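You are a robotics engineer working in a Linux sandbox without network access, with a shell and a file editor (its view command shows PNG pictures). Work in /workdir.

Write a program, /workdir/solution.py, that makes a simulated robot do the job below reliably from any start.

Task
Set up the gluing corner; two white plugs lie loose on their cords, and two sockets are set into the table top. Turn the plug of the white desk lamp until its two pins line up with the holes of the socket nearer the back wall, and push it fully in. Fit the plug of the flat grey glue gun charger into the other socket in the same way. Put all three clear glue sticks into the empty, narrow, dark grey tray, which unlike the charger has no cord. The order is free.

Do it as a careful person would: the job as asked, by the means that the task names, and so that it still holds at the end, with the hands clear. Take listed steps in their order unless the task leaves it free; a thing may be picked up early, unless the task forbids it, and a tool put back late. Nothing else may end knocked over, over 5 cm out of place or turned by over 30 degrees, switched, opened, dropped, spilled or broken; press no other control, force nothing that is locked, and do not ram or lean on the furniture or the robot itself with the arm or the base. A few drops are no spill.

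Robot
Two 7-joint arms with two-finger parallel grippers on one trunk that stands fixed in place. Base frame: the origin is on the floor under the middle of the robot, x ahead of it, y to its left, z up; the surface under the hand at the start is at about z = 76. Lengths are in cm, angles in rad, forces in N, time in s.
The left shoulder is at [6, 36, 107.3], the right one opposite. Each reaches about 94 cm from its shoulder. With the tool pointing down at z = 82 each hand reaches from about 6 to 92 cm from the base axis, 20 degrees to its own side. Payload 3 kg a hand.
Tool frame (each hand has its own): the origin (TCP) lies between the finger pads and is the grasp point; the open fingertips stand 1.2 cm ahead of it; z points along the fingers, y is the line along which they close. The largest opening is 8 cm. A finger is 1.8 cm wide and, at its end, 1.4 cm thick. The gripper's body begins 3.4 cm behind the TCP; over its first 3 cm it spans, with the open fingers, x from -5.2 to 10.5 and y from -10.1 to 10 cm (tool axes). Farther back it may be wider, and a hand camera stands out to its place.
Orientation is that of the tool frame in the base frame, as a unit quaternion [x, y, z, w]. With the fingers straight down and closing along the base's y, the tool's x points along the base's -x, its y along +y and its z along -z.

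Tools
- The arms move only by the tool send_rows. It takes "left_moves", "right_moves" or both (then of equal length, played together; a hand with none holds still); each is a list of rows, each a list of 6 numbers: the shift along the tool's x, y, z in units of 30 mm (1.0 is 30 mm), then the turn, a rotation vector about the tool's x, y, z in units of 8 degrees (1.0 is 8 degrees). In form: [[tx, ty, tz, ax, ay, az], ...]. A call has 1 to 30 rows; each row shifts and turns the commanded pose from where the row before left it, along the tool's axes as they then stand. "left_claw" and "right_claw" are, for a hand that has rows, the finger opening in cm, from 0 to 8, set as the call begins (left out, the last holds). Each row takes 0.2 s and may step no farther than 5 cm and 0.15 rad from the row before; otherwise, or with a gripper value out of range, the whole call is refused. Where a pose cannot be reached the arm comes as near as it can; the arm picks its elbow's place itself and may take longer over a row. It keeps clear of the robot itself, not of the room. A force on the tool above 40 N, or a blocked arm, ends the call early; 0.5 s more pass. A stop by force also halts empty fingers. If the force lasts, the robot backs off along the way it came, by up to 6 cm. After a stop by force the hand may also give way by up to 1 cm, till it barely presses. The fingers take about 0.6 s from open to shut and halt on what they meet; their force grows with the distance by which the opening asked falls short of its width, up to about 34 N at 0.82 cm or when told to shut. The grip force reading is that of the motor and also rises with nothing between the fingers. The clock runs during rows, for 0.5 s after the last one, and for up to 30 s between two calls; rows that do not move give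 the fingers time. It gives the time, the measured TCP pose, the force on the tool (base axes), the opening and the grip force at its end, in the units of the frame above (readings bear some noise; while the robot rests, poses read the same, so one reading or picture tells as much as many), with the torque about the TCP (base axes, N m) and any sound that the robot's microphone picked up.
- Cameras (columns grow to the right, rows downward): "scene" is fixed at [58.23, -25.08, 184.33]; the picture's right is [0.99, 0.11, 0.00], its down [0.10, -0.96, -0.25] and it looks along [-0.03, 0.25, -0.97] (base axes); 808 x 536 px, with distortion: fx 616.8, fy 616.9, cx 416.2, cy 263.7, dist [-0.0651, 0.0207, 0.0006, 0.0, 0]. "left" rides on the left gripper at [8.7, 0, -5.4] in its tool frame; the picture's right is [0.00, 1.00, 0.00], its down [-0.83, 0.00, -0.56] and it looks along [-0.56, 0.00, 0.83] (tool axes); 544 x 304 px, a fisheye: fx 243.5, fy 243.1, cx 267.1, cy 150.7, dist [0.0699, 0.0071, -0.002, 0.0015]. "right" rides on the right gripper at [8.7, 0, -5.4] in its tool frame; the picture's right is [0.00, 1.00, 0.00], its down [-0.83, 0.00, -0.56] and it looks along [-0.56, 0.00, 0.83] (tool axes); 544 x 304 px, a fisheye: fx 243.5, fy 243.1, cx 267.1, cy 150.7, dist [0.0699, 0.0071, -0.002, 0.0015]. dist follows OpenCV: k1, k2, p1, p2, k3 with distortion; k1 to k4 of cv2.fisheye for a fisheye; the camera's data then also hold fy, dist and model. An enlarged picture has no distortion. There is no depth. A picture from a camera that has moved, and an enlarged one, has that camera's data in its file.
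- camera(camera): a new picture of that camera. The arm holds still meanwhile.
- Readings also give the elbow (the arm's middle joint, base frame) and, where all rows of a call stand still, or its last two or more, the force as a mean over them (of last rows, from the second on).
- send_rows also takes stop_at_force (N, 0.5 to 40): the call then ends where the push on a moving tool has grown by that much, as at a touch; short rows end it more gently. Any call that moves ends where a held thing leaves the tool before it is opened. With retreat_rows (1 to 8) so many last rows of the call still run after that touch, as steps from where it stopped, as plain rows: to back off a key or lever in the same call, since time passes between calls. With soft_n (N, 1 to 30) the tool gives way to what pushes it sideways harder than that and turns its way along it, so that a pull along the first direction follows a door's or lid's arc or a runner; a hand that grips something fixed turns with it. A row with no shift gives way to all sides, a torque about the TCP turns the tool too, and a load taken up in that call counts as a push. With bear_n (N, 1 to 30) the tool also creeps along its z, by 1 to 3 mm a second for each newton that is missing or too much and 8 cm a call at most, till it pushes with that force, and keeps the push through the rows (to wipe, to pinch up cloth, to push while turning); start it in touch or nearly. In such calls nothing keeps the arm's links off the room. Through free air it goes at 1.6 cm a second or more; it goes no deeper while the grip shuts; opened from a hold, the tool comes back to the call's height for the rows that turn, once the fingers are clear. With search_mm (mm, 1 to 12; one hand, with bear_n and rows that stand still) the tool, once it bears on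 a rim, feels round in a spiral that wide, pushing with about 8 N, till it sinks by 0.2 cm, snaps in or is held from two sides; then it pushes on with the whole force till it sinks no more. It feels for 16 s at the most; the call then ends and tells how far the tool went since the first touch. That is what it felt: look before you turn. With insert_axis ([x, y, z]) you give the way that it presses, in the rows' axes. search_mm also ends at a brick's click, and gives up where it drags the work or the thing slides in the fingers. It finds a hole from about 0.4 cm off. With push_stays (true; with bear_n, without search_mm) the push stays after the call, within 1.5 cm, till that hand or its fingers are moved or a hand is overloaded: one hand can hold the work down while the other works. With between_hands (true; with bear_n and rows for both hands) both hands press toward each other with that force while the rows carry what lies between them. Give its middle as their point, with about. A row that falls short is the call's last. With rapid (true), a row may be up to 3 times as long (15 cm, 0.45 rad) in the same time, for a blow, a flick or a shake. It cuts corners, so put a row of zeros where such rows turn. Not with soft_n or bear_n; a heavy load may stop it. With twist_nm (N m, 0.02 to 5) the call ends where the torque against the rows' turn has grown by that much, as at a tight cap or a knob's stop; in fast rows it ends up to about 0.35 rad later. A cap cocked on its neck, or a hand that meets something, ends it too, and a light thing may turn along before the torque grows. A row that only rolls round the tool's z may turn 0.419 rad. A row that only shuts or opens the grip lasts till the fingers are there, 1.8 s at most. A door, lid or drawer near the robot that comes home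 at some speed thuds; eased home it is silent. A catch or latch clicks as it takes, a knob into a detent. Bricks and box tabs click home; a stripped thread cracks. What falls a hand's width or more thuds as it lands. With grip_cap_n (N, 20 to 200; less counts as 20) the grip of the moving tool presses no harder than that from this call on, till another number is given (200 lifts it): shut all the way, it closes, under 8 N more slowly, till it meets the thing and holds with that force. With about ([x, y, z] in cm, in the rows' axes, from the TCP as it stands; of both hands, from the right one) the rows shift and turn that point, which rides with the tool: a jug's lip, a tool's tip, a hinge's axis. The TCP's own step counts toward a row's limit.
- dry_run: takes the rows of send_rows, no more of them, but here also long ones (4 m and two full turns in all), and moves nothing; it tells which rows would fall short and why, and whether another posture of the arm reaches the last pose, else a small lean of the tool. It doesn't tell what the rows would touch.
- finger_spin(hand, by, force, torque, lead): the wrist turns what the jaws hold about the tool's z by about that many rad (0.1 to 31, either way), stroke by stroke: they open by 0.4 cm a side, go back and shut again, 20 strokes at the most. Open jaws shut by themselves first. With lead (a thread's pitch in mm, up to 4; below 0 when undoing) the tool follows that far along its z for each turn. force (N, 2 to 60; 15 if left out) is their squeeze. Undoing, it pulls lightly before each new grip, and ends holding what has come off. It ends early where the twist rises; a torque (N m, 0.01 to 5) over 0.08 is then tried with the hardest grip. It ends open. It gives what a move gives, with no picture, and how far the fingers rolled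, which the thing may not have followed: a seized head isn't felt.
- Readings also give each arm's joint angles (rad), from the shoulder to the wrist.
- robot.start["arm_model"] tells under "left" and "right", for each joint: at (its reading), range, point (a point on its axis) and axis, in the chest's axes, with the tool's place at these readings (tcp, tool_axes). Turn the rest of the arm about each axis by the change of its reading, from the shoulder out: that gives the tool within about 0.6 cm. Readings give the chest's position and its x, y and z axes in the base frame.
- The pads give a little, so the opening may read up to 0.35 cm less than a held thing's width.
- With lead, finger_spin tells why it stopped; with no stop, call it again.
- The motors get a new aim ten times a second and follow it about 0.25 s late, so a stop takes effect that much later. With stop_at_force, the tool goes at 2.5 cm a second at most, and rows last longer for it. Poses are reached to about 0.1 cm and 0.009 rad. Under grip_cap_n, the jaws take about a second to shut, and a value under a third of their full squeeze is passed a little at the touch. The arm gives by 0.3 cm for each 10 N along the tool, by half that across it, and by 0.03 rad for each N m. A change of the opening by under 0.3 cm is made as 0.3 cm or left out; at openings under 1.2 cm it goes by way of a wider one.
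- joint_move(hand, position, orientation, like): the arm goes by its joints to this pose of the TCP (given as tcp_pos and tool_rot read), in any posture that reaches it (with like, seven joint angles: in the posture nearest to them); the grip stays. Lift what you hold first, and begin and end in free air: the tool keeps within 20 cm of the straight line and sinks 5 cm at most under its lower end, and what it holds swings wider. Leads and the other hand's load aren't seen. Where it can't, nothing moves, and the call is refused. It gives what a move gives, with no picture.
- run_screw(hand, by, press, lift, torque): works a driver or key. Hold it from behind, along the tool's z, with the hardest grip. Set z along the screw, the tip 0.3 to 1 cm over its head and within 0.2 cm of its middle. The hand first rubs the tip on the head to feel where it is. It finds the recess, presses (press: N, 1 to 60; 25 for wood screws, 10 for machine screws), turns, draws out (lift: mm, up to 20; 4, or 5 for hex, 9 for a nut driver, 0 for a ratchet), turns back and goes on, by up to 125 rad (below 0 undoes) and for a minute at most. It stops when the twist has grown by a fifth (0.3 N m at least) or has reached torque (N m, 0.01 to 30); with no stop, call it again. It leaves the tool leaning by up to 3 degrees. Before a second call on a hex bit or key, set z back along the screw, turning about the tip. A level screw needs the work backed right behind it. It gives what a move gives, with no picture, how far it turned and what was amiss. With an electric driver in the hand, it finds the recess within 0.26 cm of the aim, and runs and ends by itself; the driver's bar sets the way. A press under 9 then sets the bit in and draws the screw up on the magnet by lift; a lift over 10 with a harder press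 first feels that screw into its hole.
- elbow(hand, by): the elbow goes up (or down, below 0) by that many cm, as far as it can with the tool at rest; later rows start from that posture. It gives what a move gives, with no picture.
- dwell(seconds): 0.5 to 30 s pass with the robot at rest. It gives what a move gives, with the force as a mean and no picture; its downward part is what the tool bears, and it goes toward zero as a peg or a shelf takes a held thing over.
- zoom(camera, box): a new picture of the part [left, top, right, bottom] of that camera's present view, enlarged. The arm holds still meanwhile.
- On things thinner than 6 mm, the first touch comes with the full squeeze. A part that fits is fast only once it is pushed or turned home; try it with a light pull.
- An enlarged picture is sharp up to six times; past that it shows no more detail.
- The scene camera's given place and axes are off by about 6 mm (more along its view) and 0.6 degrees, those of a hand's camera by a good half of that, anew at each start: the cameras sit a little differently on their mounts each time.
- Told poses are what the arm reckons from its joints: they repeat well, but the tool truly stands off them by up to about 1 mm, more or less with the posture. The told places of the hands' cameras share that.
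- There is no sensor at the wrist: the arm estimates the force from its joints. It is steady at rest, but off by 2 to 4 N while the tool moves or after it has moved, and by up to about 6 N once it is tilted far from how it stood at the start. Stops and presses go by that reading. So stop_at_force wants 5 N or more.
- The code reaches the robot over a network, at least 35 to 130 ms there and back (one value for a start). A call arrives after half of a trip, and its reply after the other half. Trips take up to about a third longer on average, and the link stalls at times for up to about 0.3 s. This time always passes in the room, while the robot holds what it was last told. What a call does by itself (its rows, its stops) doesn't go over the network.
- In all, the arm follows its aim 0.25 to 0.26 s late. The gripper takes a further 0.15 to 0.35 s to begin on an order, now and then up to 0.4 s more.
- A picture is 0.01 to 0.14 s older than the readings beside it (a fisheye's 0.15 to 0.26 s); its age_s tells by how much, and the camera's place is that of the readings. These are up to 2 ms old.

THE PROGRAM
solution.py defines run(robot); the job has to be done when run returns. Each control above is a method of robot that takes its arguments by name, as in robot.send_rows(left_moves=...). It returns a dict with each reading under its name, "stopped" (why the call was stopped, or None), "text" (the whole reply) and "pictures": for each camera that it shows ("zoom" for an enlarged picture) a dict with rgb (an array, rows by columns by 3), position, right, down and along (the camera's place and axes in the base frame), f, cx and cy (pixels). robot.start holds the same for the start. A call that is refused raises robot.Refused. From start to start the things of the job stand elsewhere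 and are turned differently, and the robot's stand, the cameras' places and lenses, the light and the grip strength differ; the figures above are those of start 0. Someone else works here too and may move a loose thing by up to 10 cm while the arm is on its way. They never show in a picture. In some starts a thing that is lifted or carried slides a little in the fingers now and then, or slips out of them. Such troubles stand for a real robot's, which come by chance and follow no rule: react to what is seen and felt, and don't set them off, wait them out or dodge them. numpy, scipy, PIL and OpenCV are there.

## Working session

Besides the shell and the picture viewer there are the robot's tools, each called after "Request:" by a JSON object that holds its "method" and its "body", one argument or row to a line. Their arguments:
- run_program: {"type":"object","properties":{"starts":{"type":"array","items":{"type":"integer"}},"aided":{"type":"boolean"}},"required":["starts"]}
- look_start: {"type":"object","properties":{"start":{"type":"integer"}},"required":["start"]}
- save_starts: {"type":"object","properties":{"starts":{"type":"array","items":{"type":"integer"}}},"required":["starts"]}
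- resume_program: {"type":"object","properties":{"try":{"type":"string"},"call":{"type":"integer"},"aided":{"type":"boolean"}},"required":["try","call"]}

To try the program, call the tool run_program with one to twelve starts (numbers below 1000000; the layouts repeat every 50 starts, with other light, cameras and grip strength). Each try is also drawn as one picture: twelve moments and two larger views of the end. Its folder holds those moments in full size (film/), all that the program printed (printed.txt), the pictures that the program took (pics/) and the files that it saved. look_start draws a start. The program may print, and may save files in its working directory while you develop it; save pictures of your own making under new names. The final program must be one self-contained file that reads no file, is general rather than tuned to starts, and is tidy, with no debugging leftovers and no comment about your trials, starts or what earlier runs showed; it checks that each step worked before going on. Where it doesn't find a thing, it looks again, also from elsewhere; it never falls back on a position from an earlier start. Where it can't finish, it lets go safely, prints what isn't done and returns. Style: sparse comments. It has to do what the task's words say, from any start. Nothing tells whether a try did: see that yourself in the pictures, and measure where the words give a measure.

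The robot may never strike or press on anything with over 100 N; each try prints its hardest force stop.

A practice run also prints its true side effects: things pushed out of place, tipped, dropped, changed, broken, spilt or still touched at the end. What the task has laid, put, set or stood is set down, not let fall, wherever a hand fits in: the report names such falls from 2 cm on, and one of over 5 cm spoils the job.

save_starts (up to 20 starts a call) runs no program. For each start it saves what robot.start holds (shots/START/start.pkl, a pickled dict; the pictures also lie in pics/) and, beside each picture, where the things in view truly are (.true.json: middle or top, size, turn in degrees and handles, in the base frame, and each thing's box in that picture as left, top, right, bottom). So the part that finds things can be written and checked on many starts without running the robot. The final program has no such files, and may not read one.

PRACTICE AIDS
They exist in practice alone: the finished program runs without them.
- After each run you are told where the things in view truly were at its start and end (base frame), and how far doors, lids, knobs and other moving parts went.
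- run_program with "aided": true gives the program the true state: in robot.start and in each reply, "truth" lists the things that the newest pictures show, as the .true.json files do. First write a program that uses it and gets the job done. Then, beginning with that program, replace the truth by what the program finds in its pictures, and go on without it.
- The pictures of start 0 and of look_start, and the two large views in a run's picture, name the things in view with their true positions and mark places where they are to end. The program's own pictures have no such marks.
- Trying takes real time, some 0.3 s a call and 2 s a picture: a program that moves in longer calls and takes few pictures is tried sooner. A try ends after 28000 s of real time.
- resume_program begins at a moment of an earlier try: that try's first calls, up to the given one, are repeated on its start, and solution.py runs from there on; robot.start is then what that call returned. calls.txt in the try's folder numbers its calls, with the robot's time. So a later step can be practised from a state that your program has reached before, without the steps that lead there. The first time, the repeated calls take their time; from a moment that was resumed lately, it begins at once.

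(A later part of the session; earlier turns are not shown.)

```bash
cd /workdir && cat src/h_plan.py src/i_scene.py
```

```text
# ---------------------------------------------------------------- planning

BLOCKED = 50.0
HOVER = 7.0
TRANSIT_Z = TABLE_Z + 17
NOWHERE = np.full(3, np.nan)


class Block:
    """An upright box, its upright edges rounded, that the arms keep clear of."""

    def __init__(self, pose, low, high, rounding=0.0):
        self.pose = Pose(pose.world(np.add(low, high) / 2), pose.frame)
        self.half, self.rounding = np.subtract(high, low) / 2, rounding

    def distance(self, points):
        x, y, z = np.moveaxis(np.abs(self.pose.local(points)) - self.half, -1, 0)
        x, y = x + self.rounding, y + self.rounding
        flat = np.hypot(np.maximum(x, 0), np.maximum(y, 0)) + np.minimum(np.maximum(x, y), 0) - self.rounding
        return np.hypot(np.maximum(flat, 0), np.maximum(z, 0)) + np.minimum(np.maximum(flat, z), 0)


def clearance(blocks, centres, radii):
    """The least gap between each set of spheres and the table or a block."""
    gaps = centres[..., 2] - TABLE_Z
    for block in blocks:
        gaps = np.minimum(gaps, block.distance(centres))
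    return gaps - radii


def hand_cost(blocks, centres, frames, gap, load=None):
    """Grows as the hand comes near something, and is huge where it would touch."""
    balls, radii, body = hand_spheres(gap)
    if load is not None:
        balls = np.concatenate([np.broadcast_to(balls, (len(load), *balls.shape)), load[..., :3]], 1)
        radii = np.concatenate([radii, load[0, :, 3]])
    gaps = clearance(blocks, balls @ inv(frames) + centres[:, None], radii)
    return crowding(gaps[:, :body].min(1), 1.5) + crowding(gaps[:, body:].min(1), 0.4)


def crowding(gap, wanted):
    return 2 * np.maximum(1 - gap / wanted, 0) ** 2 + (gap < 0) * (BLOCKED - 20 * gap)


def play(chain, joints, paths, blocks, gap, load=None):
    """Runs paths through the arm model; returns their costs and the postures they end in."""
    effort, risk, miss = np.zeros((3, len(paths)))
    for leg, (a, b) in enumerate(zip(paths.swapaxes(0, 1)[:-1], paths.swapaxes(0, 1)[1:])):
        for point in np.linspace(a, b, step_count(a, b, 4.0, 0.22) + 1)[1:]:
            frames, before = waypoint_frame(point), joints
            joints, error = chain.track(joints, point[:, :3], frames)
            effort += np.abs(joints - before) @ [1, 1, 1, 1, 0.6, 0.6, 0.4]
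            miss = np.maximum(miss, error)
            if leg:
                cost = hand_cost(blocks, point[:, :3], frames, gap, load if leg < paths.shape[1] - 2 else None)
                risk = np.maximum(risk, cost + crowding(clearance(blocks, *chain.links(joints)).min(1), 2.5))
    limit = np.minimum(joints - chain.low, chain.high - joints).min(1)
    return 0.1 * effort + risk + 6 * np.maximum(0.25 - limit, 0) + (miss > 0.4) * (BLOCKED + miss), joints


def both_ways(turn):
    turn = wrap(turn)
    return turn, turn - 2 * np.pi * np.where(turn < 0, -1, 1)


def wrist_change(chain, starts, ends):
    """Roughly how far the last joint turns between two waypoints."""
    swing = bearing(ends[..., :3] - chain.shoulder) - bearing(starts[..., :3] - chain.shoulder)
    return wrap(swing) - (ends[..., 5] - starts[..., 5])


def routes(chain, joints, starts, goals, heights, blocks, gap, load=None, vias=NOWHERE):
    """The best way from each start to its goal: up, across and down. Returns costs, postures, paths.

    An empty hand may turn either way round; a loaded one turns as its goal says, and passes its via point."""
    options, extra = [], []
    turns = goals[:, 5] - starts[:, 5]
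    turns = both_ways(turns) if load is None else [turns]
    for turn, (rank, height), inward in itertools.product(turns, enumerate(heights), (0, 1)):
        end = goals.copy()
        end[:, 5] = starts[:, 5] + turn
        up, over = starts.copy(), end.copy()
        up[:, 2] = np.maximum(starts[:, 2], height)
        over[:, 2] = np.maximum(end[:, 2], height)
        via = (up + over) / 2
        if inward:
            out = via[:, :2] - chain.shoulder[:2]
            via[:, :2] = chain.shoulder[:2] + unit(out) * np.clip(norm(out) - 6, 45, 62 if load is None else 90)[:, None]
            via[:, 5] = over[:, 5] if load is None else via[:, 5]
        via[:, :2] = np.where(np.isnan(vias), via[:, :3], vias)[:, :2]
        options.append(np.stack([starts, up, via, over, end], 1))
        extra.append(np.full(len(starts), 0.3 * rank + 0.3 * inward))
    paths, costs = np.concatenate(options), np.concatenate(extra)
    owner = np.tile(np.arange(len(starts)), len(options))
    ends = joints[owner]
    likely = chain.overturn(ends[:, 6] + wrist_change(chain, paths[:, 0], paths[:, -1])) < 1.0
    costs[~likely] = np.inf
    if likely.any():
        played, ends[likely] = play(chain, ends[likely], paths[likely], blocks, gap,
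                                    None if load is None else load[owner[likely]])
        costs[likely] += played
    best = costs.reshape(len(options), -1).argmin(0) * len(starts) + np.arange(len(starts))
    return costs[best], ends[best], paths[best]


class Goal(Pose):
    """A place for a thing and the turn that leads there.

    A plug's goal belongs to an ending and, if the plug is pivoted there, has the way the tool's x must face."""

    def __init__(self, pose, cost, turn, ending=None, facing=(0, 0, 0)):
        super().__init__(pose.centre, pose.frame)
        self.cost, self.turn, self.ending, self.facing = cost, turn, ending, np.array(facing, float)
        self.via = ending.via if ending else NOWHERE


def goals_at(thing, pose, cost=0.0):
    turns = both_ways(bearing(pose.frame[:, 0]) - bearing(thing.frame[:, 0]))
    return [Goal(pose, cost + 0.1 * turn ** 2, turn) for turn in turns]


def gathered(things, *names):
    return [np.array([getattr(thing, name) for thing in things], float) for name in names]


class Handling:
    """How a kind of thing is held: grasps in its own frame, finger openings, covering spheres, carrying heights."""

    def __init__(self, grasps, opening, release, spheres, lifts):
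        self.grasps, self.opening, self.release = grasps, opening, release
        self.spheres, self.lifts = np.array(spheres, float), lifts

    def load(self, centres, frames):
        """The covering spheres in the tool frames of these grasps."""
        balls = (self.spheres[:, :3] - centres[:, None]) @ frames
        return np.concatenate([balls, np.broadcast_to(self.spheres[:, 3:], (*balls.shape[:2], 1))], -1)


def tip_depth(pitch):
    """How far the fingertips reach below the TCP when the tool leans."""
    return 1.2 * np.cos(pitch) + 0.9 * abs(np.sin(pitch))


def pinches(axes, pitches, offsets, offset_cost, height):
    """Grasps along level axes of a thing, the TCP's height given by lean and offset; their score is a cost."""
    return [Pose(heading(axis) * offset + UP * height(pitch, offset), tool_frame(axis + flip, pitch),
                 1.5 * pitch ** 2 + offset_cost * abs(offset) ** 3)
            for axis in np.radians(axes) for flip in (0, np.pi) for pitch in np.radians(pitches) for offset in offsets]


FAR_LEANS = (0, 20, 32, 42, 52)
PLUG_SPHERES = [(0, 0, 0, 2.3), (0, 0, -2.2, 0.9), (0, -2.8, 0.15, 0.5)]
PLUG = Handling(pinches([90], (-30, -20, -10, 0, 10, 18, 25, 32, 39, 45, 51), (-1.5, -1.1, -0.6, 0, 0.6, 1.1, 1.5),
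                        1.5, lambda pitch, offset: 0.7 - 0.25 * abs(offset)), 5.8, 4.8, PLUG_SPHERES, (82.5, 85.5))
PLUG_CORNERS = Handling(pinches([32, 45, 57, 90, 123, 135, 148], FAR_LEANS, (-1.0, 0, 1.0), 1.0, lambda *_: 0.4)
                        + [grasp for grasp in pinches([-15, 0, 15, 75, 90, 105], FAR_LEANS[2:], (-2.6, -2.1, 2.1, 2.6),
                                                      0.3, lambda *_: 0.5) if dot(grasp.centre, grasp.frame[:, 2]) < 0],
                        6.6, 6.6, PLUG_SPHERES, (80.5, 83.5))
PLUG_FALLEN = Handling([Pose(np.zeros(3), rot([0, side * roll, 0])).carrying(grasp) for side in (-1, 1)
                        for roll, offsets in ((0.4, [0]), (0.6, [0]), (0.75, [0]), (0.9, [0]), (1.57, [-1.3, 1.3]))
                        for grasp in pinches([75, 90, 105], (-20, *FAR_LEANS), offsets, 1.0, lambda *_: 0.5)],
                       5.6, 5.0, PLUG_SPHERES[:1], (81.5, 84.5))
CORD = Handling(pinches([-30, 0, 30], FAR_LEANS, [0], 0.0, lambda *_: 0.0), 3.6, 3.0, [(0, 0, 0, 0.3)], (80.0,))
STICK = Handling(pinches([0], (-15, 0, 15, 30, 42), (-3.5, -2, 0, 2, 3.5), 0.06,
                         lambda pitch, offset: tip_depth(pitch) - 0.22),
                 2.6, 1.2, [(x, 0, 0, 0.4) for x in (-4.7, -2.3, 2.3, 4.7)], (81.3, 85.0, 92.0))
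STICK_NARROW, STICK_ASKEW = (Handling(STICK.grasps, opening, STICK.release, STICK.spheres, STICK.lifts)
                             for opening in (1.5, 5.0))
LEANS, MOST_LEAN = np.radians(np.arange(-24, 49, 3.0)), np.radians(53)


def stretch_cost(spare):
    cost = 2 * np.maximum(1 - spare / 4, 0) ** 2 + 6 * np.maximum(1 - spare / 0.9, 0) ** 2
    return np.where(spare > -0.2, cost, np.inf)


def standing_cost(arm, blocks, centres, frames, gap):
    costs = stretch_cost(arm.chain.spare_reach(centres, frames))
    costs[frames[:, 2, 2] > -np.cos(MOST_LEAN)] = np.inf
    near = costs < BLOCKED
    if near.any():
        costs[near] += hand_cost(blocks, centres[near], frames[near], gap)
    return costs


def lean_costs(arm, blocks, points, facing):
    """The tool's frames for all leans, facing one way, and the cost of each at each of some close points."""
    frames = tool_frame(np.full(len(LEANS), bearing(facing)), LEANS)
    room = hand_cost(blocks, np.tile(points.mean(0), (len(LEANS), 1)), frames, PLUG.release)
    return frames, 1.5 * LEANS ** 2 + room + stretch_cost(arm.chain.spare_reach(points[:, None], frames))


def placings(arm, blocks, handling, grasps, starts, goals):
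    """For each grasp, held at its start, and each goal: the cost of being there and the tool's waypoint."""
    centres, frames, costs, turns, facings = gathered(goals, "centre", "frame", "cost", "turn", "facing")
    grasp_centres, grasp_frames = gathered(grasps, "centre", "frame")
    centres, frames = centres + turned(frames, grasp_centres[:, None]), frames @ grasp_frames[:, None]
    places = waypoint(centres, frames)
    places[..., 5] = starts[:, 5:] + turns + wrap(places[..., 5] - starts[:, 5:] - turns)
    wrist = arm.joints[6] + wrist_change(arm.chain, arm.point, starts)
    middle = (arm.chain.low[6] + arm.chain.high[6]) / 2
    wrist = (middle + wrap(wrist - middle))[:, None] + wrist_change(arm.chain, starts[:, None], places)
    costs = np.where((dot(frames[..., 0], facings) >= 0) & (arm.chain.overturn(wrist) < 0.7), costs, np.inf)
    for k, goal in enumerate(goals):
        if goal.facing.any():
            costs[:, k] += lean_costs(arm, blocks, goal.ending.seat.world(grasp_centres), goal.facing)[1].min(1)
    open_ = costs < BLOCKED
    costs[open_] += standing_cost(arm, blocks, centres[open_] + 0.4 * UP, frames[open_], handling.release)
    return costs, places


def pairings(arm, blocks, handling, thing, goals, skew=0.0, container=()):
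    """The grasps that can be taken, with their waypoints, and their costs and waypoints at each goal."""
    centres, frames, costs = gathered(handling.grasps, "centre", "frame", "score")
    centres, frames = thing.world(centres), yawed(skew) @ thing.frame @ frames
    costs += standing_cost(arm, [*blocks, *container], centres, frames, handling.opening)
    costs += 0.2 * max(-arm.side * thing.centre[1] - 0.2 * thing.centre[0], 0)
    open_ = np.flatnonzero(costs < BLOCKED)
    if not len(open_):
        return [], np.zeros((0, 6)), np.zeros((0, len(goals))), None
    grasps, picks = [handling.grasps[k] for k in open_], waypoint(centres[open_], frames[open_])
    there, places = placings(arm, blocks, handling, grasps, picks, goals)
    return grasps, picks, costs[open_, None] + there, places


Plan = collections.namedtuple("Plan", "cost arm handling grasp skew goal")


def plan_move(arms, blocks, handling, thing, goals, skews=(0.0,), limit=BLOCKED, container=()):
    """The best plan for moving a thing, or None.

    Fingers that close at a skew turn the thing square. The container's blocks count only at the grasp."""
    best = Plan(limit, None, None, None, None, None)
    for skew, arm in itertools.product(skews, arms):
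        grasps, picks, costs, places = pairings(arm, blocks, handling, thing, goals, skew, container)
        costs = costs + 20 * skew ** 2 + (skew != 0)
        order = np.argsort(costs, axis=None)
        for first in range(0, min(240, len(order)), 40):
            g, k = np.unravel_index(order[first:first + 40], costs.shape)
            hopeful = costs[g, k] + 0.5 < best.cost
            if not hopeful.any():
                break
            g, k = g[hopeful], k[hopeful]
            used, which = np.unique(g, return_inverse=True)
            coming, joints, _ = plan_travel(arm, blocks, picks[used], handling.opening)
            total = costs[g, k] + coming[which]
            open_ = total < best.cost
            if not open_.any():
                continue
            g, k = g[open_], k[open_]
            load = handling.load(*gathered([grasps[i] for i in g], "centre", "frame"))
            total = total[open_] + routes(arm.chain, joints[which[open_]], picks[g], places[g, k], handling.lifts,
                                          blocks, handling.release, load, gathered(goals, "via")[0][k])[0]
            i = total.argmin()
            if total[i] < best.cost:
                best = Plan(total[i], arm, handling, grasps[g[i]], skew, goals[k[i]])
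    return best if best.arm else None


def plan_carry(arm, blocks, handling, grasp, goals):
    """The best goal for a thing that is held, and the path of the tool there."""
    (costs,), (ends,) = placings(arm, blocks, handling, [grasp], arm.point[None], goals)
    k = np.argsort(costs)[:32]
    k = k[costs[k] < BLOCKED]
    if not len(k):
        return None, None
    load = np.repeat(handling.load(grasp.centre[None], grasp.frame[None]), len(k), 0)
    ways, _, paths = routes(arm.chain, np.tile(arm.joints, (len(k), 1)), np.tile(arm.point, (len(k), 1)),
                            ends[k], handling.lifts, blocks, handling.release, load, gathered(goals, "via")[0][k])
    best = (costs[k] + ways).argmin()
    if costs[k[best]] + ways[best] > 20: dump("carry", joints=arm.joints, name=arm.name, tool=arm.pose, path=paths[best], load=load[0], blocks=[(b.pose, b.half, b.rounding) for b in blocks])  # dbg
    note("carry cost", costs[k[best]], ways[best], "turn", np.degrees(paths[best, -1, 5] - paths[best, 0, 5]))  # dbg
    return (goals[k[best]], paths[best]) if costs[k[best]] + ways[best] < BLOCKED else (None, None)


def plan_press(arm, blocks, point):
    """The tool's pose with its shut fingertips on a point, and the place of their lowest edge in its frame."""
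    azimuths, leans = (part.ravel() for part in np.meshgrid(np.arange(24) * np.pi / 12, np.radians(np.arange(-20, 51, 10))))
    frames, tips = tool_frame(azimuths, leans), np.stack([-0.8 * np.sign(leans), 0 * leans, 0 * leans + 1.2], -1)
< truncated lines 280-312 >
...s)
        view = max(self, key=lambda view: margin(view) - 20 * view.pixel(point))
        if margin(view) < min(radius, margin(self[0]) - 1) or view.pixel(point) > detail:
            if margin(self[0]) > 0 and self.camera:
                view = self.camera.zoom(point, radius)
                self.append(view)
        return view


def flat_gap(pose, half, points):
    """Level distance of points from a thing's footprint."""
    return box_distance(((points - pose.centre) @ yawed(bearing(pose.frame[:, 0])))[..., :2], half[:2])


Ending = collections.namedtuple("Ending", "seat cost start turn via")


def best_of(things, least):
    return max((thing for thing in things if thing.score > least), key=lambda thing: thing.score, default=None)


class Scene:
    """What is known of the table: its frame lies at the far socket, x toward the wall."""

    def __init__(self, table):
        self.place(table)
        self.tray = None
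        self.devices, self.plugs, self.cords, self.sticks = {}, {}, {}, []
        self.homes, self.mirages = {}, []

    def place(self, table):
        self.table = table
        self.sockets = {"lamp": table, "charger": Pose(table.world([-SOCKET_SPACING, 0, 0]), table.frame)}

    def seated(self, name):
        return name in self.homes and self.plugs.get(name) is self.homes[name]

    def moved(self, name, plug):
        """Notes where a hand left a plug; the light charger follows its cord and has to be found anew."""
        self.plugs[name] = self.homes.get(name, plug)
        if name == "charger":
            self.devices.pop(name, None)

    def area(self):
        """Points spread over the part of the table where the work lies."""
        u, v = np.meshgrid(np.arange(-76, 9, 2.0), np.arange(-12, 63, 2.0))
        return self.table.world(np.stack([u, v, 0 * u], -1)[(u < -24) | (v < 35)])

    def on_table(self, points, margin):
        u, v, _ = np.moveaxis(self.table.local(points), -1, 0)
        return (u > -72 - margin) & (u < 7.5 + margin) & (v > -8 - margin) & ((u < -22) | (v < 35))

    def outlet(self, name):
        return self.devices[name].world(OUTLET[name]) if name in self.devices else None

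    def charger_gap(self, points):
        return flat_gap(self.devices["charger"], CHARGER_HALF, points).min() if "charger" in self.devices else np.inf

    def blocks(self, *without):
        table = self.table
        blocks = [Block(table, (8.5, -100, -5), (30, 100, 100)),
                  Block(table, (-37, -100, -50), (10, -14.5, 12)),
                  Block(table, (-9, -50, 0), (9, -19, 40)),
                  Block(table, (-16, 37, -1), (8, 75, 13)),
                  Block(table, (-59.4, 59, -1), (-53.7, 72, 12.2)),
                  Block(table, (-58.4, 55.6, 6.5), (-54.7, 60, 12.2), 1.5)]
        blocks += [Block(socket, (-4.2, -4.2, -1), (4.2, 4.2, 0)) for socket in self.sockets.values()]
        if "lamp" in self.devices:
            lamp = self.devices["lamp"]
            blocks += [Block(lamp, (-8, -8, 0), (8, 8, 3.0), 8), Block(lamp, (-1.6, -1.6, 0), (1.6, 1.6, 42), 1.6),
                       Block(lamp, (-3, -32, 33), (12, 3, 45))]
        if "charger" in self.devices and "charger" not in without:
            blocks.append(Block(self.devices["charger"], -CHARGER_HALF, CHARGER_HALF + [0, 0, 0.3]))
        if self.tray and "tray" not in without:
            blocks.append(Block(self.tray, -TRAY_HALF, TRAY_HALF))
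        return blocks + [Block(plug, (-1.8, -2.8, -3), PLUG_HALF, 0.5) for name, plug in self.plugs.items()
                         if name + " plug" not in without]

    def floor(self, points):
        """The height of what a plug would stand on at these places."""
        plates = np.min([flat_gap(socket, PLATE_HALF, points) for socket in self.sockets.values()], 0)
        return np.where(plates < 0, PLATE_Z, TABLE_Z)

    def doubt(self, thing):
        """How often a closer look has shown nothing at this thing's place."""
        return sum(norm((thing.centre - place)[:2]) < 2.5 for place in self.mirages)

    def vacant(self, blocks, point, radius):
        point = np.r_[point[:2], TABLE_Z + 0.5]
        return self.on_table(point, -radius) and min(block.distance(point) for block in blocks) > radius

    def read_boxes(self, views):
        """Finds the tray and the charger; one that is hidden now keeps its last place."""
        top = table_view(views, self.table, TABLE_Z + 1, 0.2)
        trays, chargers = [], []
        for box in box_candidates(top, self.on_table(top.grid(), 2))[:3]:
            view = views.showing(box.centre, 8)
            trays.append(fit_tray(view, box, (1, 1)))
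            chargers.append(fit_charger(view, box))
            trays[-1].score += box.score + 0.5 * box.dark - 1.5 * max(chargers[-1].score - 0.4, 0)
            chargers[-1].score += box.score
        note("boxes", [t.score for t in trays], [c.score for c in chargers])  # dbg
        self.tray = best_of(trays, 1.3) or self.tray
        charger = best_of([box for box in chargers if not self.tray or norm(box.centre - self.tray.centre) > 6], 0.95)
        if charger:
            self.devices["charger"] = charger

    def read_lamp(self, views):
        lamps = []
        for floor, across in ((TABLE_Z, (-14, 45)), (CABINET_Z, (-45, -10))):
            lamps += lamp_candidates(table_view(views, self.table, floor + 2, 0.2, (-50, 9), across))
        note("lamps", [(self.table.local(l.centre).round(1).tolist(), round(np.degrees(bearing(self.table.frame.T @ l.frame[:, 0]))), l.score) for l in lamps])  # dbg
        lamp, known = best_of(lamps, 0.62), self.devices.get("lamp")
        if lamp and not (known and norm(lamp.centre - known.centre) < 0.5):
            self.devices["lamp"] = lamp

    def plugs_in(self, views):
        """What looks like a plug in these pictures; a seated one is given its seat's pose."""
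        top = table_view(views, self.table, TABLE_Z + 3.3, 0.12, (-62, 9), (-14, 38))
        for name, socket in self.sockets.items():
            if name in self.homes and views[0].shows(socket.centre, 20):
                if fit_plugged(views.showing(socket.centre, 5), socket).score < 0.22:
                    del self.homes[name]
        found = list(self.homes.values())
        found += [plug for plug in self.plugs.values() if plug not in found and not views[0].shows(plug.centre)]
        for guess in plug_candidates(top, self.on_table(top.grid(), 3), 7):
            if all(norm((guess.centre - other.centre)[:2]) > 2.5 for other in found):
                plug = fit_plug(views.showing(guess.centre, 4), guess.centre, 0.8, self)
                if plug.score > 0.25 and all(norm(plug.centre - other.centre) > 2.5 for other in found):
                    found.append(Pose(plug.centre, plug.frame, plug.score + 0.5 * guess.score - 0.15 * self.doubt(plug)))
        found = sorted(found, key=lambda plug: -plug.score)[:4]
        return [plug for plug in found if plug.score > found[0].score - 0.45]

    def read_plugs(self, views):
        """Finds the plugs and tells them apart by following their cords."""
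        found = self.plugs_in(views)
        top = table_view(views, self.table, TABLE_Z + 1, 0.08, (-66, 9), (-14, 40))
        maps, grid = cord_maps(top), top.grid()
        covered = ~(self.on_table(grid, -0.5) & top.seen)
        if "charger" in self.devices:
            covered |= flat_gap(self.devices["charger"], CHARGER_HALF, grid) < 0.4
        for plug in found:
            covered |= flat_gap(plug, PLUG_HALF, views[0].at_height(grid, plug.centre[2])) < 0.6
        options = {name: [(-21.0, None, None)] for name in PLUGS}
        for plug in found:
            steps = trace_cord(top, maps, covered, plug.world(SLEEVE_END), -plug.frame[:, 1], 25)
            for name in PLUGS:
                outlet = self.outlet(name)
                score, path = (-10.0, np.zeros((0, 3))) if outlet is None else cord_to(
                    steps, views[0].at_height(outlet, top.origin[2]), CORD_LENGTH[name])
                score = max(score, -15) + 25 * (min(plug.score, 0.95) - 0.85) - 5 * max(self.drag(name, plug) - 5, 0)
                if plug is self.homes.get(name):
                    score = max(score, -15) + (10 if len(self.homes) == 1 else 100)
                elif name in self.plugs:
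                    score += max(5 - 0.5 * norm((plug.centre - self.plugs[name].centre)[:2]), 0)
                options[name].append((score, plug, path))
        note("plugs", [(self.table.local(p.centre)[:2].round().tolist(), round(p.score, 2), round(a[0], 1), round(b[0], 1), len(a[2]) / 2, len(b[2]) / 2) for p, a, b in zip(found, options["lamp"][1:], options["charger"][1:])])  # dbg
        pair = max((pair for pair in itertools.product(*options.values())
                    if pair[0][1] is None or pair[0][1] is not pair[1][1]), key=lambda pair: pair[0][0] + pair[1][0])
        self.plugs = {name: plug for name, (_, plug, _) in zip(PLUGS, pair) if plug}
        self.cords = {name: path for name, (_, plug, path) in zip(PLUGS, pair) if plug}

    def cord(self, name):
        """The model of a plug's cord; where its device is unknown, the cord is taken to run straight."""
        plug = self.plugs[name]
        device = self.devices.get(name) or Pose(plug.world([0, -CORD_LENGTH[name] - 8, 0]), plug.frame @ yawed(np.pi / 2))
        return Cord(name, plug, self.cords[name], device)

    def upset(self, name, cord, trail):
        """The cost of where a cord drags or pushes its device on these ways."""
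        joints = cord.joints(trail)
        device = joints[:, :, -1]
        moved = norm(device - device[0]).max(0)
        if name not in self.devices or name == "lamp":
            return (name in self.devices) * 3 * np.maximum(moved - 0.5, 0)
        discs = device[:, :, None] + (joints[:, :, -2] - device)[:, :, None] * np.array([[-0.45], [0], [0.45]])
        sink = lambda gaps, room: np.maximum(room - gaps.min(-1), 0)
        cost = 0.12 * moved
        for block in self.blocks(name, name + " plug"):
            depth = sink(block.distance(discs), CHARGER_HALF[1])
            cost += depth.max(0) - depth[0]
        inset = self.table.local(device)[..., 1] + 8
        cost += 1.2 * np.maximum(min(inset[0, 0], 11) - inset.min(0), 0) + 20 * (inset.min(0) < 4)
        wanted = [(self.sockets[name].centre, 2.5)]
        if not self.seated("lamp") and "lamp" in self.plugs:
            wanted += [(self.sockets["lamp"].centre, 2.5), (self.plugs["lamp"].centre, 1.0)]
            wanted += [(point, 0.15) for point in self.cords["lamp"][::6]]
        return cost + sum(weight * sink(norm((discs[-1] - place)[..., :2]), 8) for place, weight in wanted)

    def endings(self, name, shoulder):
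        """The ways to seat a plug, straight or by a detour, rated by where its cord and its device come to lie."""
        plug, socket, cord = self.plugs[name], self.sockets[name], self.cord(name)
        seats = [Pose(socket.world(SEATED), socket.frame @ yawed(quarter), 1.0) for quarter in (np.pi / 2, -np.pi / 2)]
        ways = [way for seat in seats for way in goals_at(plug, seat)]
        blocks = self.blocks(name + " plug", "charger")
        vias = [socket.world(far * heading(k * np.pi / 6)) for far in (7, 13, 19, 25) for k in range(12)]
        vias = np.array([(plug.centre + socket.centre) / 2]
                        + [via for via in vias if self.vacant(blocks, via, 3.5) and norm((via - shoulder)[:2]) < 80])
        turns = np.repeat([way.turn / 2 for way in ways], len(vias))
        legs = [np.c_[np.tile(shift[:, :2], (len(ways), 1)), turns] for shift in (vias - plug.centre, socket.centre - vias)]
        trail = cord.carry(*legs)
        line = cord.joints(trail[-1])[:, 2:-1]
        costs = self.upset(name, cord, trail) + 2 * cord.strain(trail[-1]) + 0.2 * turns ** 2
        for other, place in self.sockets.items():
            weight = 14 if other == name else 3 * (not self.seated(other))
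            costs += weight * np.clip(1 - flat_gap(place, PLUG_HALF[1::-1], line).min(1) / 2, 0, 1) ** 2
        detours = norm(legs[0][:, :2]) + norm(legs[1][:, :2]) - norm((socket.centre - plug.centre)[:2])
        costs = (costs + 0.1 * detours + 2 * (detours > 0.01)).reshape(len(ways), -1)
        globals()["DEBUG"] = cord, trail.reshape(len(trail), len(ways), len(vias), -1), costs  # dbg
        note("endings", costs.min(), [(round(np.degrees(w.turn)), row[0], row.min(), self.table.local(vias[row.argmin()])[:2]) for w, row in zip(ways, costs)])  # dbg
        return [Ending(Pose(way.centre, way.frame, 1.0), row[k] - costs.min(), plug, way.turn, vias[k] if k else NOWHERE)
                for way, row in zip(ways, costs) for k in {0, row.argmin()}]

    def drag(self, name, plug):
        """How far the cord would have to drag its device for the plug to stand at this pose."""
        outlet = self.outlet(name)
        return 0.0 if outlet is None else max(norm(plug.world([0, -5.3, 0]) - outlet) + 2.5 - CORD_LENGTH[name], 0)

    def bare(self, points):
        """Where nothing known lies on the table."""
        free = self.on_table(points, 1.0)
        things = [(self.tray, TRAY_HALF), (self.devices.get("charger"), CHARGER_HALF)]
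        things += [(plug, PLUG_HALF + 1) for plug in self.plugs.values()]
        things += [(socket, PLATE_HALF) for socket in self.sockets.values()]
        for thing, half in things:
            if thing:
                free &= flat_gap(thing, half, points) > 0.7
        if "lamp" in self.devices:
            free &= norm((points - self.devices["lamp"].centre)[..., :2]) > 9.5
        cords = np.concatenate([np.zeros((1, 3)), *self.cords.values()])
        return free & (cKDTree(cords[:, :2]).query(points[..., :2], distance_upper_bound=2)[0] > 1.2)

    def sticks_in(self, top, views, count, known=()):
        """Likely sticks lying in a top view, the surest first."""
        sticks = []
        for guess in (*known, *stick_candidates(top, self.bare(top.grid()), np.radians(np.arange(0, 180, 2.5)), count)):
            stick = fit_stick(views.showing(guess.centre, 7), guess)
            line = stick.world(np.outer(np.arange(-4, 5), [1, 0, 0]))
            stick.score *= min(guess.score / 0.55, 1) * min(self.bare(line).mean() + 0.35, 1) * 0.7 ** self.doubt(stick)
            if any(box and flat_gap(box, TRAY_HALF, line).max() < 2.4 for box in (self.tray, self.devices.get("charger"))):
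                stick.score *= 0.5
            sticks.append(stick)
        note("sticks", [(self.table.local(s.centre)[:2].round(1).tolist(), round(float(s.score), 2)) for s in sticks])  # dbg
        return sorted((stick for stick in sticks if stick.score > 0.45), key=lambda stick: -stick.score)

    def read_sticks(self, views, least):
        top = table_view(views, self.table, TABLE_Z + STICK_RADIUS, 0.1, (-76, -24), (-12, 64))
        self.sticks = [stick for stick in self.sticks_in(top, views, 8) if stick.score > least]
```

```bash
cd /workdir && sed -n 305,410p src/j_job.py; sed -n 278,300p src/h_plan.py; sed -n 1,20p src/i_scene.py
```

```text
            def pitched(pitch, pins):
                frame = rot(-across * pitch) @ seat.frame
                return Pose(pins - frame @ PIN_ENDS, frame)

            edge = seat.centre - SEATED + self.scene.table.frame @ AT_EDGE
            goals += [Goal(pitched(pitch, seat.world(PIN_ENDS)), cost + 20 * abs(pitch), turn, ending)
                      for pitch in (0, -0.09, 0.09)]
            goals += [Goal(pitched(pitch, edge), cost + 5, turn, ending, facing)
                      for facing in (outward, -outward) for pitch in (0, 0.25, 0.5)]
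        return goals

    def handier_goals(self, arm, blocks, name, endings, plug):
        """Places near a plug where it can be grasped squarely even after its cord has sprung back, or else nearer ones."""
        scene, cord, frame = self.scene, self.scene.cord(name), righted(plug, np.pi).frame
        shifts = [np.zeros(3)] + [far * heading(way) for far in (3, 6, 9, 12) for way in np.arange(8) * np.pi / 4]
        moves = np.array([shift + turn * UP for shift in shifts for turn in np.radians(np.arange(-90, 91, 30))
                          if scene.vacant(blocks, plug.centre + shift, 3.0)])
        if not len(moves):
            return []

        def standing(move, frame):
            return Pose(np.r_[plug.centre[:2] + move[:2], TABLE_Z + rest_height(frame)], yawed(move[2]) @ frame)

        def cost_from(move):
            pose = standing(move, frame)
            return pairings(arm, blocks, PLUG, pose, self.plug_goals(endings, pose))[2].min(initial=np.inf)

        trail = cord.carry(moves)
        lasting = cord.ends(cord.release(trail[-1]))[:, 0] - cord.ends(cord.rest)[:, 0]
        efforts = norm(moves * [0.3, 0.3, 1]) + scene.upset(name, cord, trail) + 8 + 3 * self.fetches[name]
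        out = (plug.centre - arm.chain.shoulder)[:2]
        gains = norm(out) - np.maximum(norm(out + lasting[:, :2]), EASY_REACH)
        costs = {k: efforts[k] + 24 - 1.5 * gains[k] for k in np.argsort(efforts - 1.5 * gains)[:8] if gains[k] > 1.5}
        handy = ((k, cost_from(lasting[k])) for k in np.argsort(efforts))
        for k, cost in itertools.islice(((k, cost) for k, cost in handy if cost < BLOCKED), 24):
            costs[k] = efforts[k] + (cost + min(cost_from(moves[k]), cost + 16)) / 2
        frames = [frame] + [righted(plug, most).frame for most in (0.5, 0.7, 0.9) if most < abs(roll_of(plug))]
        return [Goal(standing(moves[k], frame), cost + 8 * abs(frame[2, 0]), moves[k, 2])
                for k, cost in costs.items() for frame in frames]

    def plan_plug(self, blocks, name, endings, plug):
        arms = self.rig.arms[:1]
        skews = np.radians([0, -11, 11, -22, 22])
        plan = plan_move(arms, blocks, self.handlings[name], plug, self.plug_goals(endings, plug), skews)
        if plan and plan.cost < 22:
            return plan
        goals = self.handier_goals(arms[0], blocks, name, endings, plug)
        handling = PLUG_FALLEN if abs(roll_of(plug)) > 0.45 else PLUG_CORNERS
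        return goals and plan_move(arms, blocks, handling, plug, goals, limit=plan.cost if plan else BLOCKED) or plan

    def tug(self, name, blocks):
        """Draws a plug that the fingers cannot take nearer by its cord."""
        scene, arm = self.scene, self.rig.arms[0]
        path, outlet, best = scene.cords[name], scene.outlet(name), None
        out = (scene.plugs[name].centre - arm.chain.shoulder) * [1, 1, 0]
        shifts = [far * heading(way) for far in (4, 7, 10) for way in np.arange(16) * np.pi / 8]
        for k in range(1, len(path) - 12):
            bit, slack = Pose(path[k] + 1.4 * UP, yawed(bearing(path[k + 1] - path[k - 1]))), (len(path) - k) * CORD_STEP
            goals = [Goal(Pose(bit.centre + shift, bit.frame), 12 + 0.2 * k + norm(out + shift) - norm(out), 0.0)
                     for shift in shifts if norm(out + shift) < norm(out) - 2 and scene.vacant(blocks, bit.centre + shift, 1.5)
                     and (outlet is None or norm(bit.centre + shift - outlet) < slack - 1.5)]
            best = goals and plan_move([arm], blocks, CORD, bit, goals, limit=best.cost if best else BLOCKED) or best
            if best and best.goal in goals:
                tool, shift = bit.carrying(best.grasp), best.goal.centre - bit.centre
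        if not best:
            raise Setback("neither the plug nor its cord can be reached")
        note("tug", scene.table.local(tool.centre), shift @ scene.table.frame, best.cost, np.degrees(tool.tilt))  # dbg
        self.travel(arm, tool.raised(HOVER), CORD.opening, [name + " plug"])
        for height in (2.6, 0.9, -0.7):
            arm.grip(CORD.opening)
            arm.go(tool.centre + height * UP, pace=0.4, stop_at_force=10)
            arm.grip(0)
            arm.camera.picture(); note("pinch", height, arm.gap); check("lamp plug", scene.plugs[name].centre)  # dbg
            if arm.gap > 0.2:
                arm.go(arm.pose.centre + UP, pace=0.4)
                arm.go(arm.pose.centre + shift, pace=0.4, stop_at_force=12)
                arm.go(arm.pose.centre - UP, pace=0.4, stop_at_force=10)
                arm.camera.picture(); note("tugged", arm.gap); check("lamp plug", scene.plugs[name].centre, np.eye(3))  # dbg
                break
        arm.grip(CORD.release)
        arm.go(arm.pose.centre + HOVER * UP, pace=0.5)

    def connect(self, name):
        """Takes a plug to its socket and pushes it home, or else to a place from where that can be done."""
        scene, socket, own = self.scene, self.scene.sockets[name], [name + " plug"]
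        if name == "charger" and scene.charger_gap(socket.centre) < 5:
            own.append("charger")
        blocks, endings = scene.blocks(*own), scene.endings(name, self.rig.arms[0].chain.shoulder)
        take = functools.partial(self.take, choose=functools.partial(self.plan_plug, blocks, name, endings),
                                 look=self.look_at_plug, without=own)
        plan = take(righted(scene.plugs[name])) or take(self.inspect(scene.plugs[name]))
        load = self.load
        self.fetches[name] += not (plan and plan.goal.ending)
        if not plan:
            return self.tug(name, blocks)
        try:
            if plan.goal.ending:
                plan.grasp.score += 2
                self.plug_in(name, endings)
            else:
                self.set_down([plan.goal])
        except Setback:
            if self.load and norm((load.origin.centre - load.arm.chain.shoulder)[:2]) > EASY_REACH + 5:
                self.put_back(self.handier_goals(load.arm, blocks, name, endings, load.origin))
            raise
        finally:
    azimuths, leans = (part.ravel() for part in np.meshgrid(np.arange(24) * np.pi / 12, np.radians(np.arange(-20, 51, 10))))
    frames, tips = tool_frame(azimuths, leans), np.stack([-0.8 * np.sign(leans), 0 * leans, 0 * leans + 1.2], -1)
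    centres = point - turned(frames, tips)
    costs = leans ** 2 + standing_cost(arm, blocks, centres - 0.5 * UP, frames, 0.0)
    k = np.argsort(costs)[:40]
    costs = costs[k] + plan_travel(arm, blocks, waypoint(centres[k] + 3 * UP, frames[k]), 0.0)[0]
    best = k[costs.argmin()]
    return (Pose(centres[best], frames[best]), tips[best]) if costs.min() < BLOCKED else (None, None)


def plan_travel(arm, blocks, targets, gap):
    """Costs, end postures and paths of the empty hand going to each of these waypoints."""
    near = norm((targets[:, :3] - arm.pose.centre)[:, :2]).min() < 6
    heights = (TABLE_Z + 9, TRANSIT_Z) if near else (TRANSIT_Z, TRANSIT_Z + 9)
    return routes(arm.chain, np.tile(arm.joints, (len(targets), 1)), np.tile(arm.point, (len(targets), 1)),
                  targets, heights, blocks, gap)


# ---------------------------------------------------------------- the scene

PLUGS = ("lamp", "charger")
CABINET_Z = TABLE_Z + 12


class Survey(list):
    """Pictures from one camera, to which a closer one is added where they show a place badly."""

    def __init__(self, camera, views):
        super().__init__(views)
        self.camera = camera

    def showing(self, point, radius, detail=0.1):
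        def margin(view):
            px = view.project(point)
            return min(np.minimum(px, view.size - px).min() * view.pixel(point), radius)
        view = max(self, key=lambda view: margin(view) - 20 * view.pixel(point))
        if margin(view) < min(radius, margin(self[0]) - 1) or view.pixel(point) > detail:
            if margin(self[0]) > 0 and self.camera:
```

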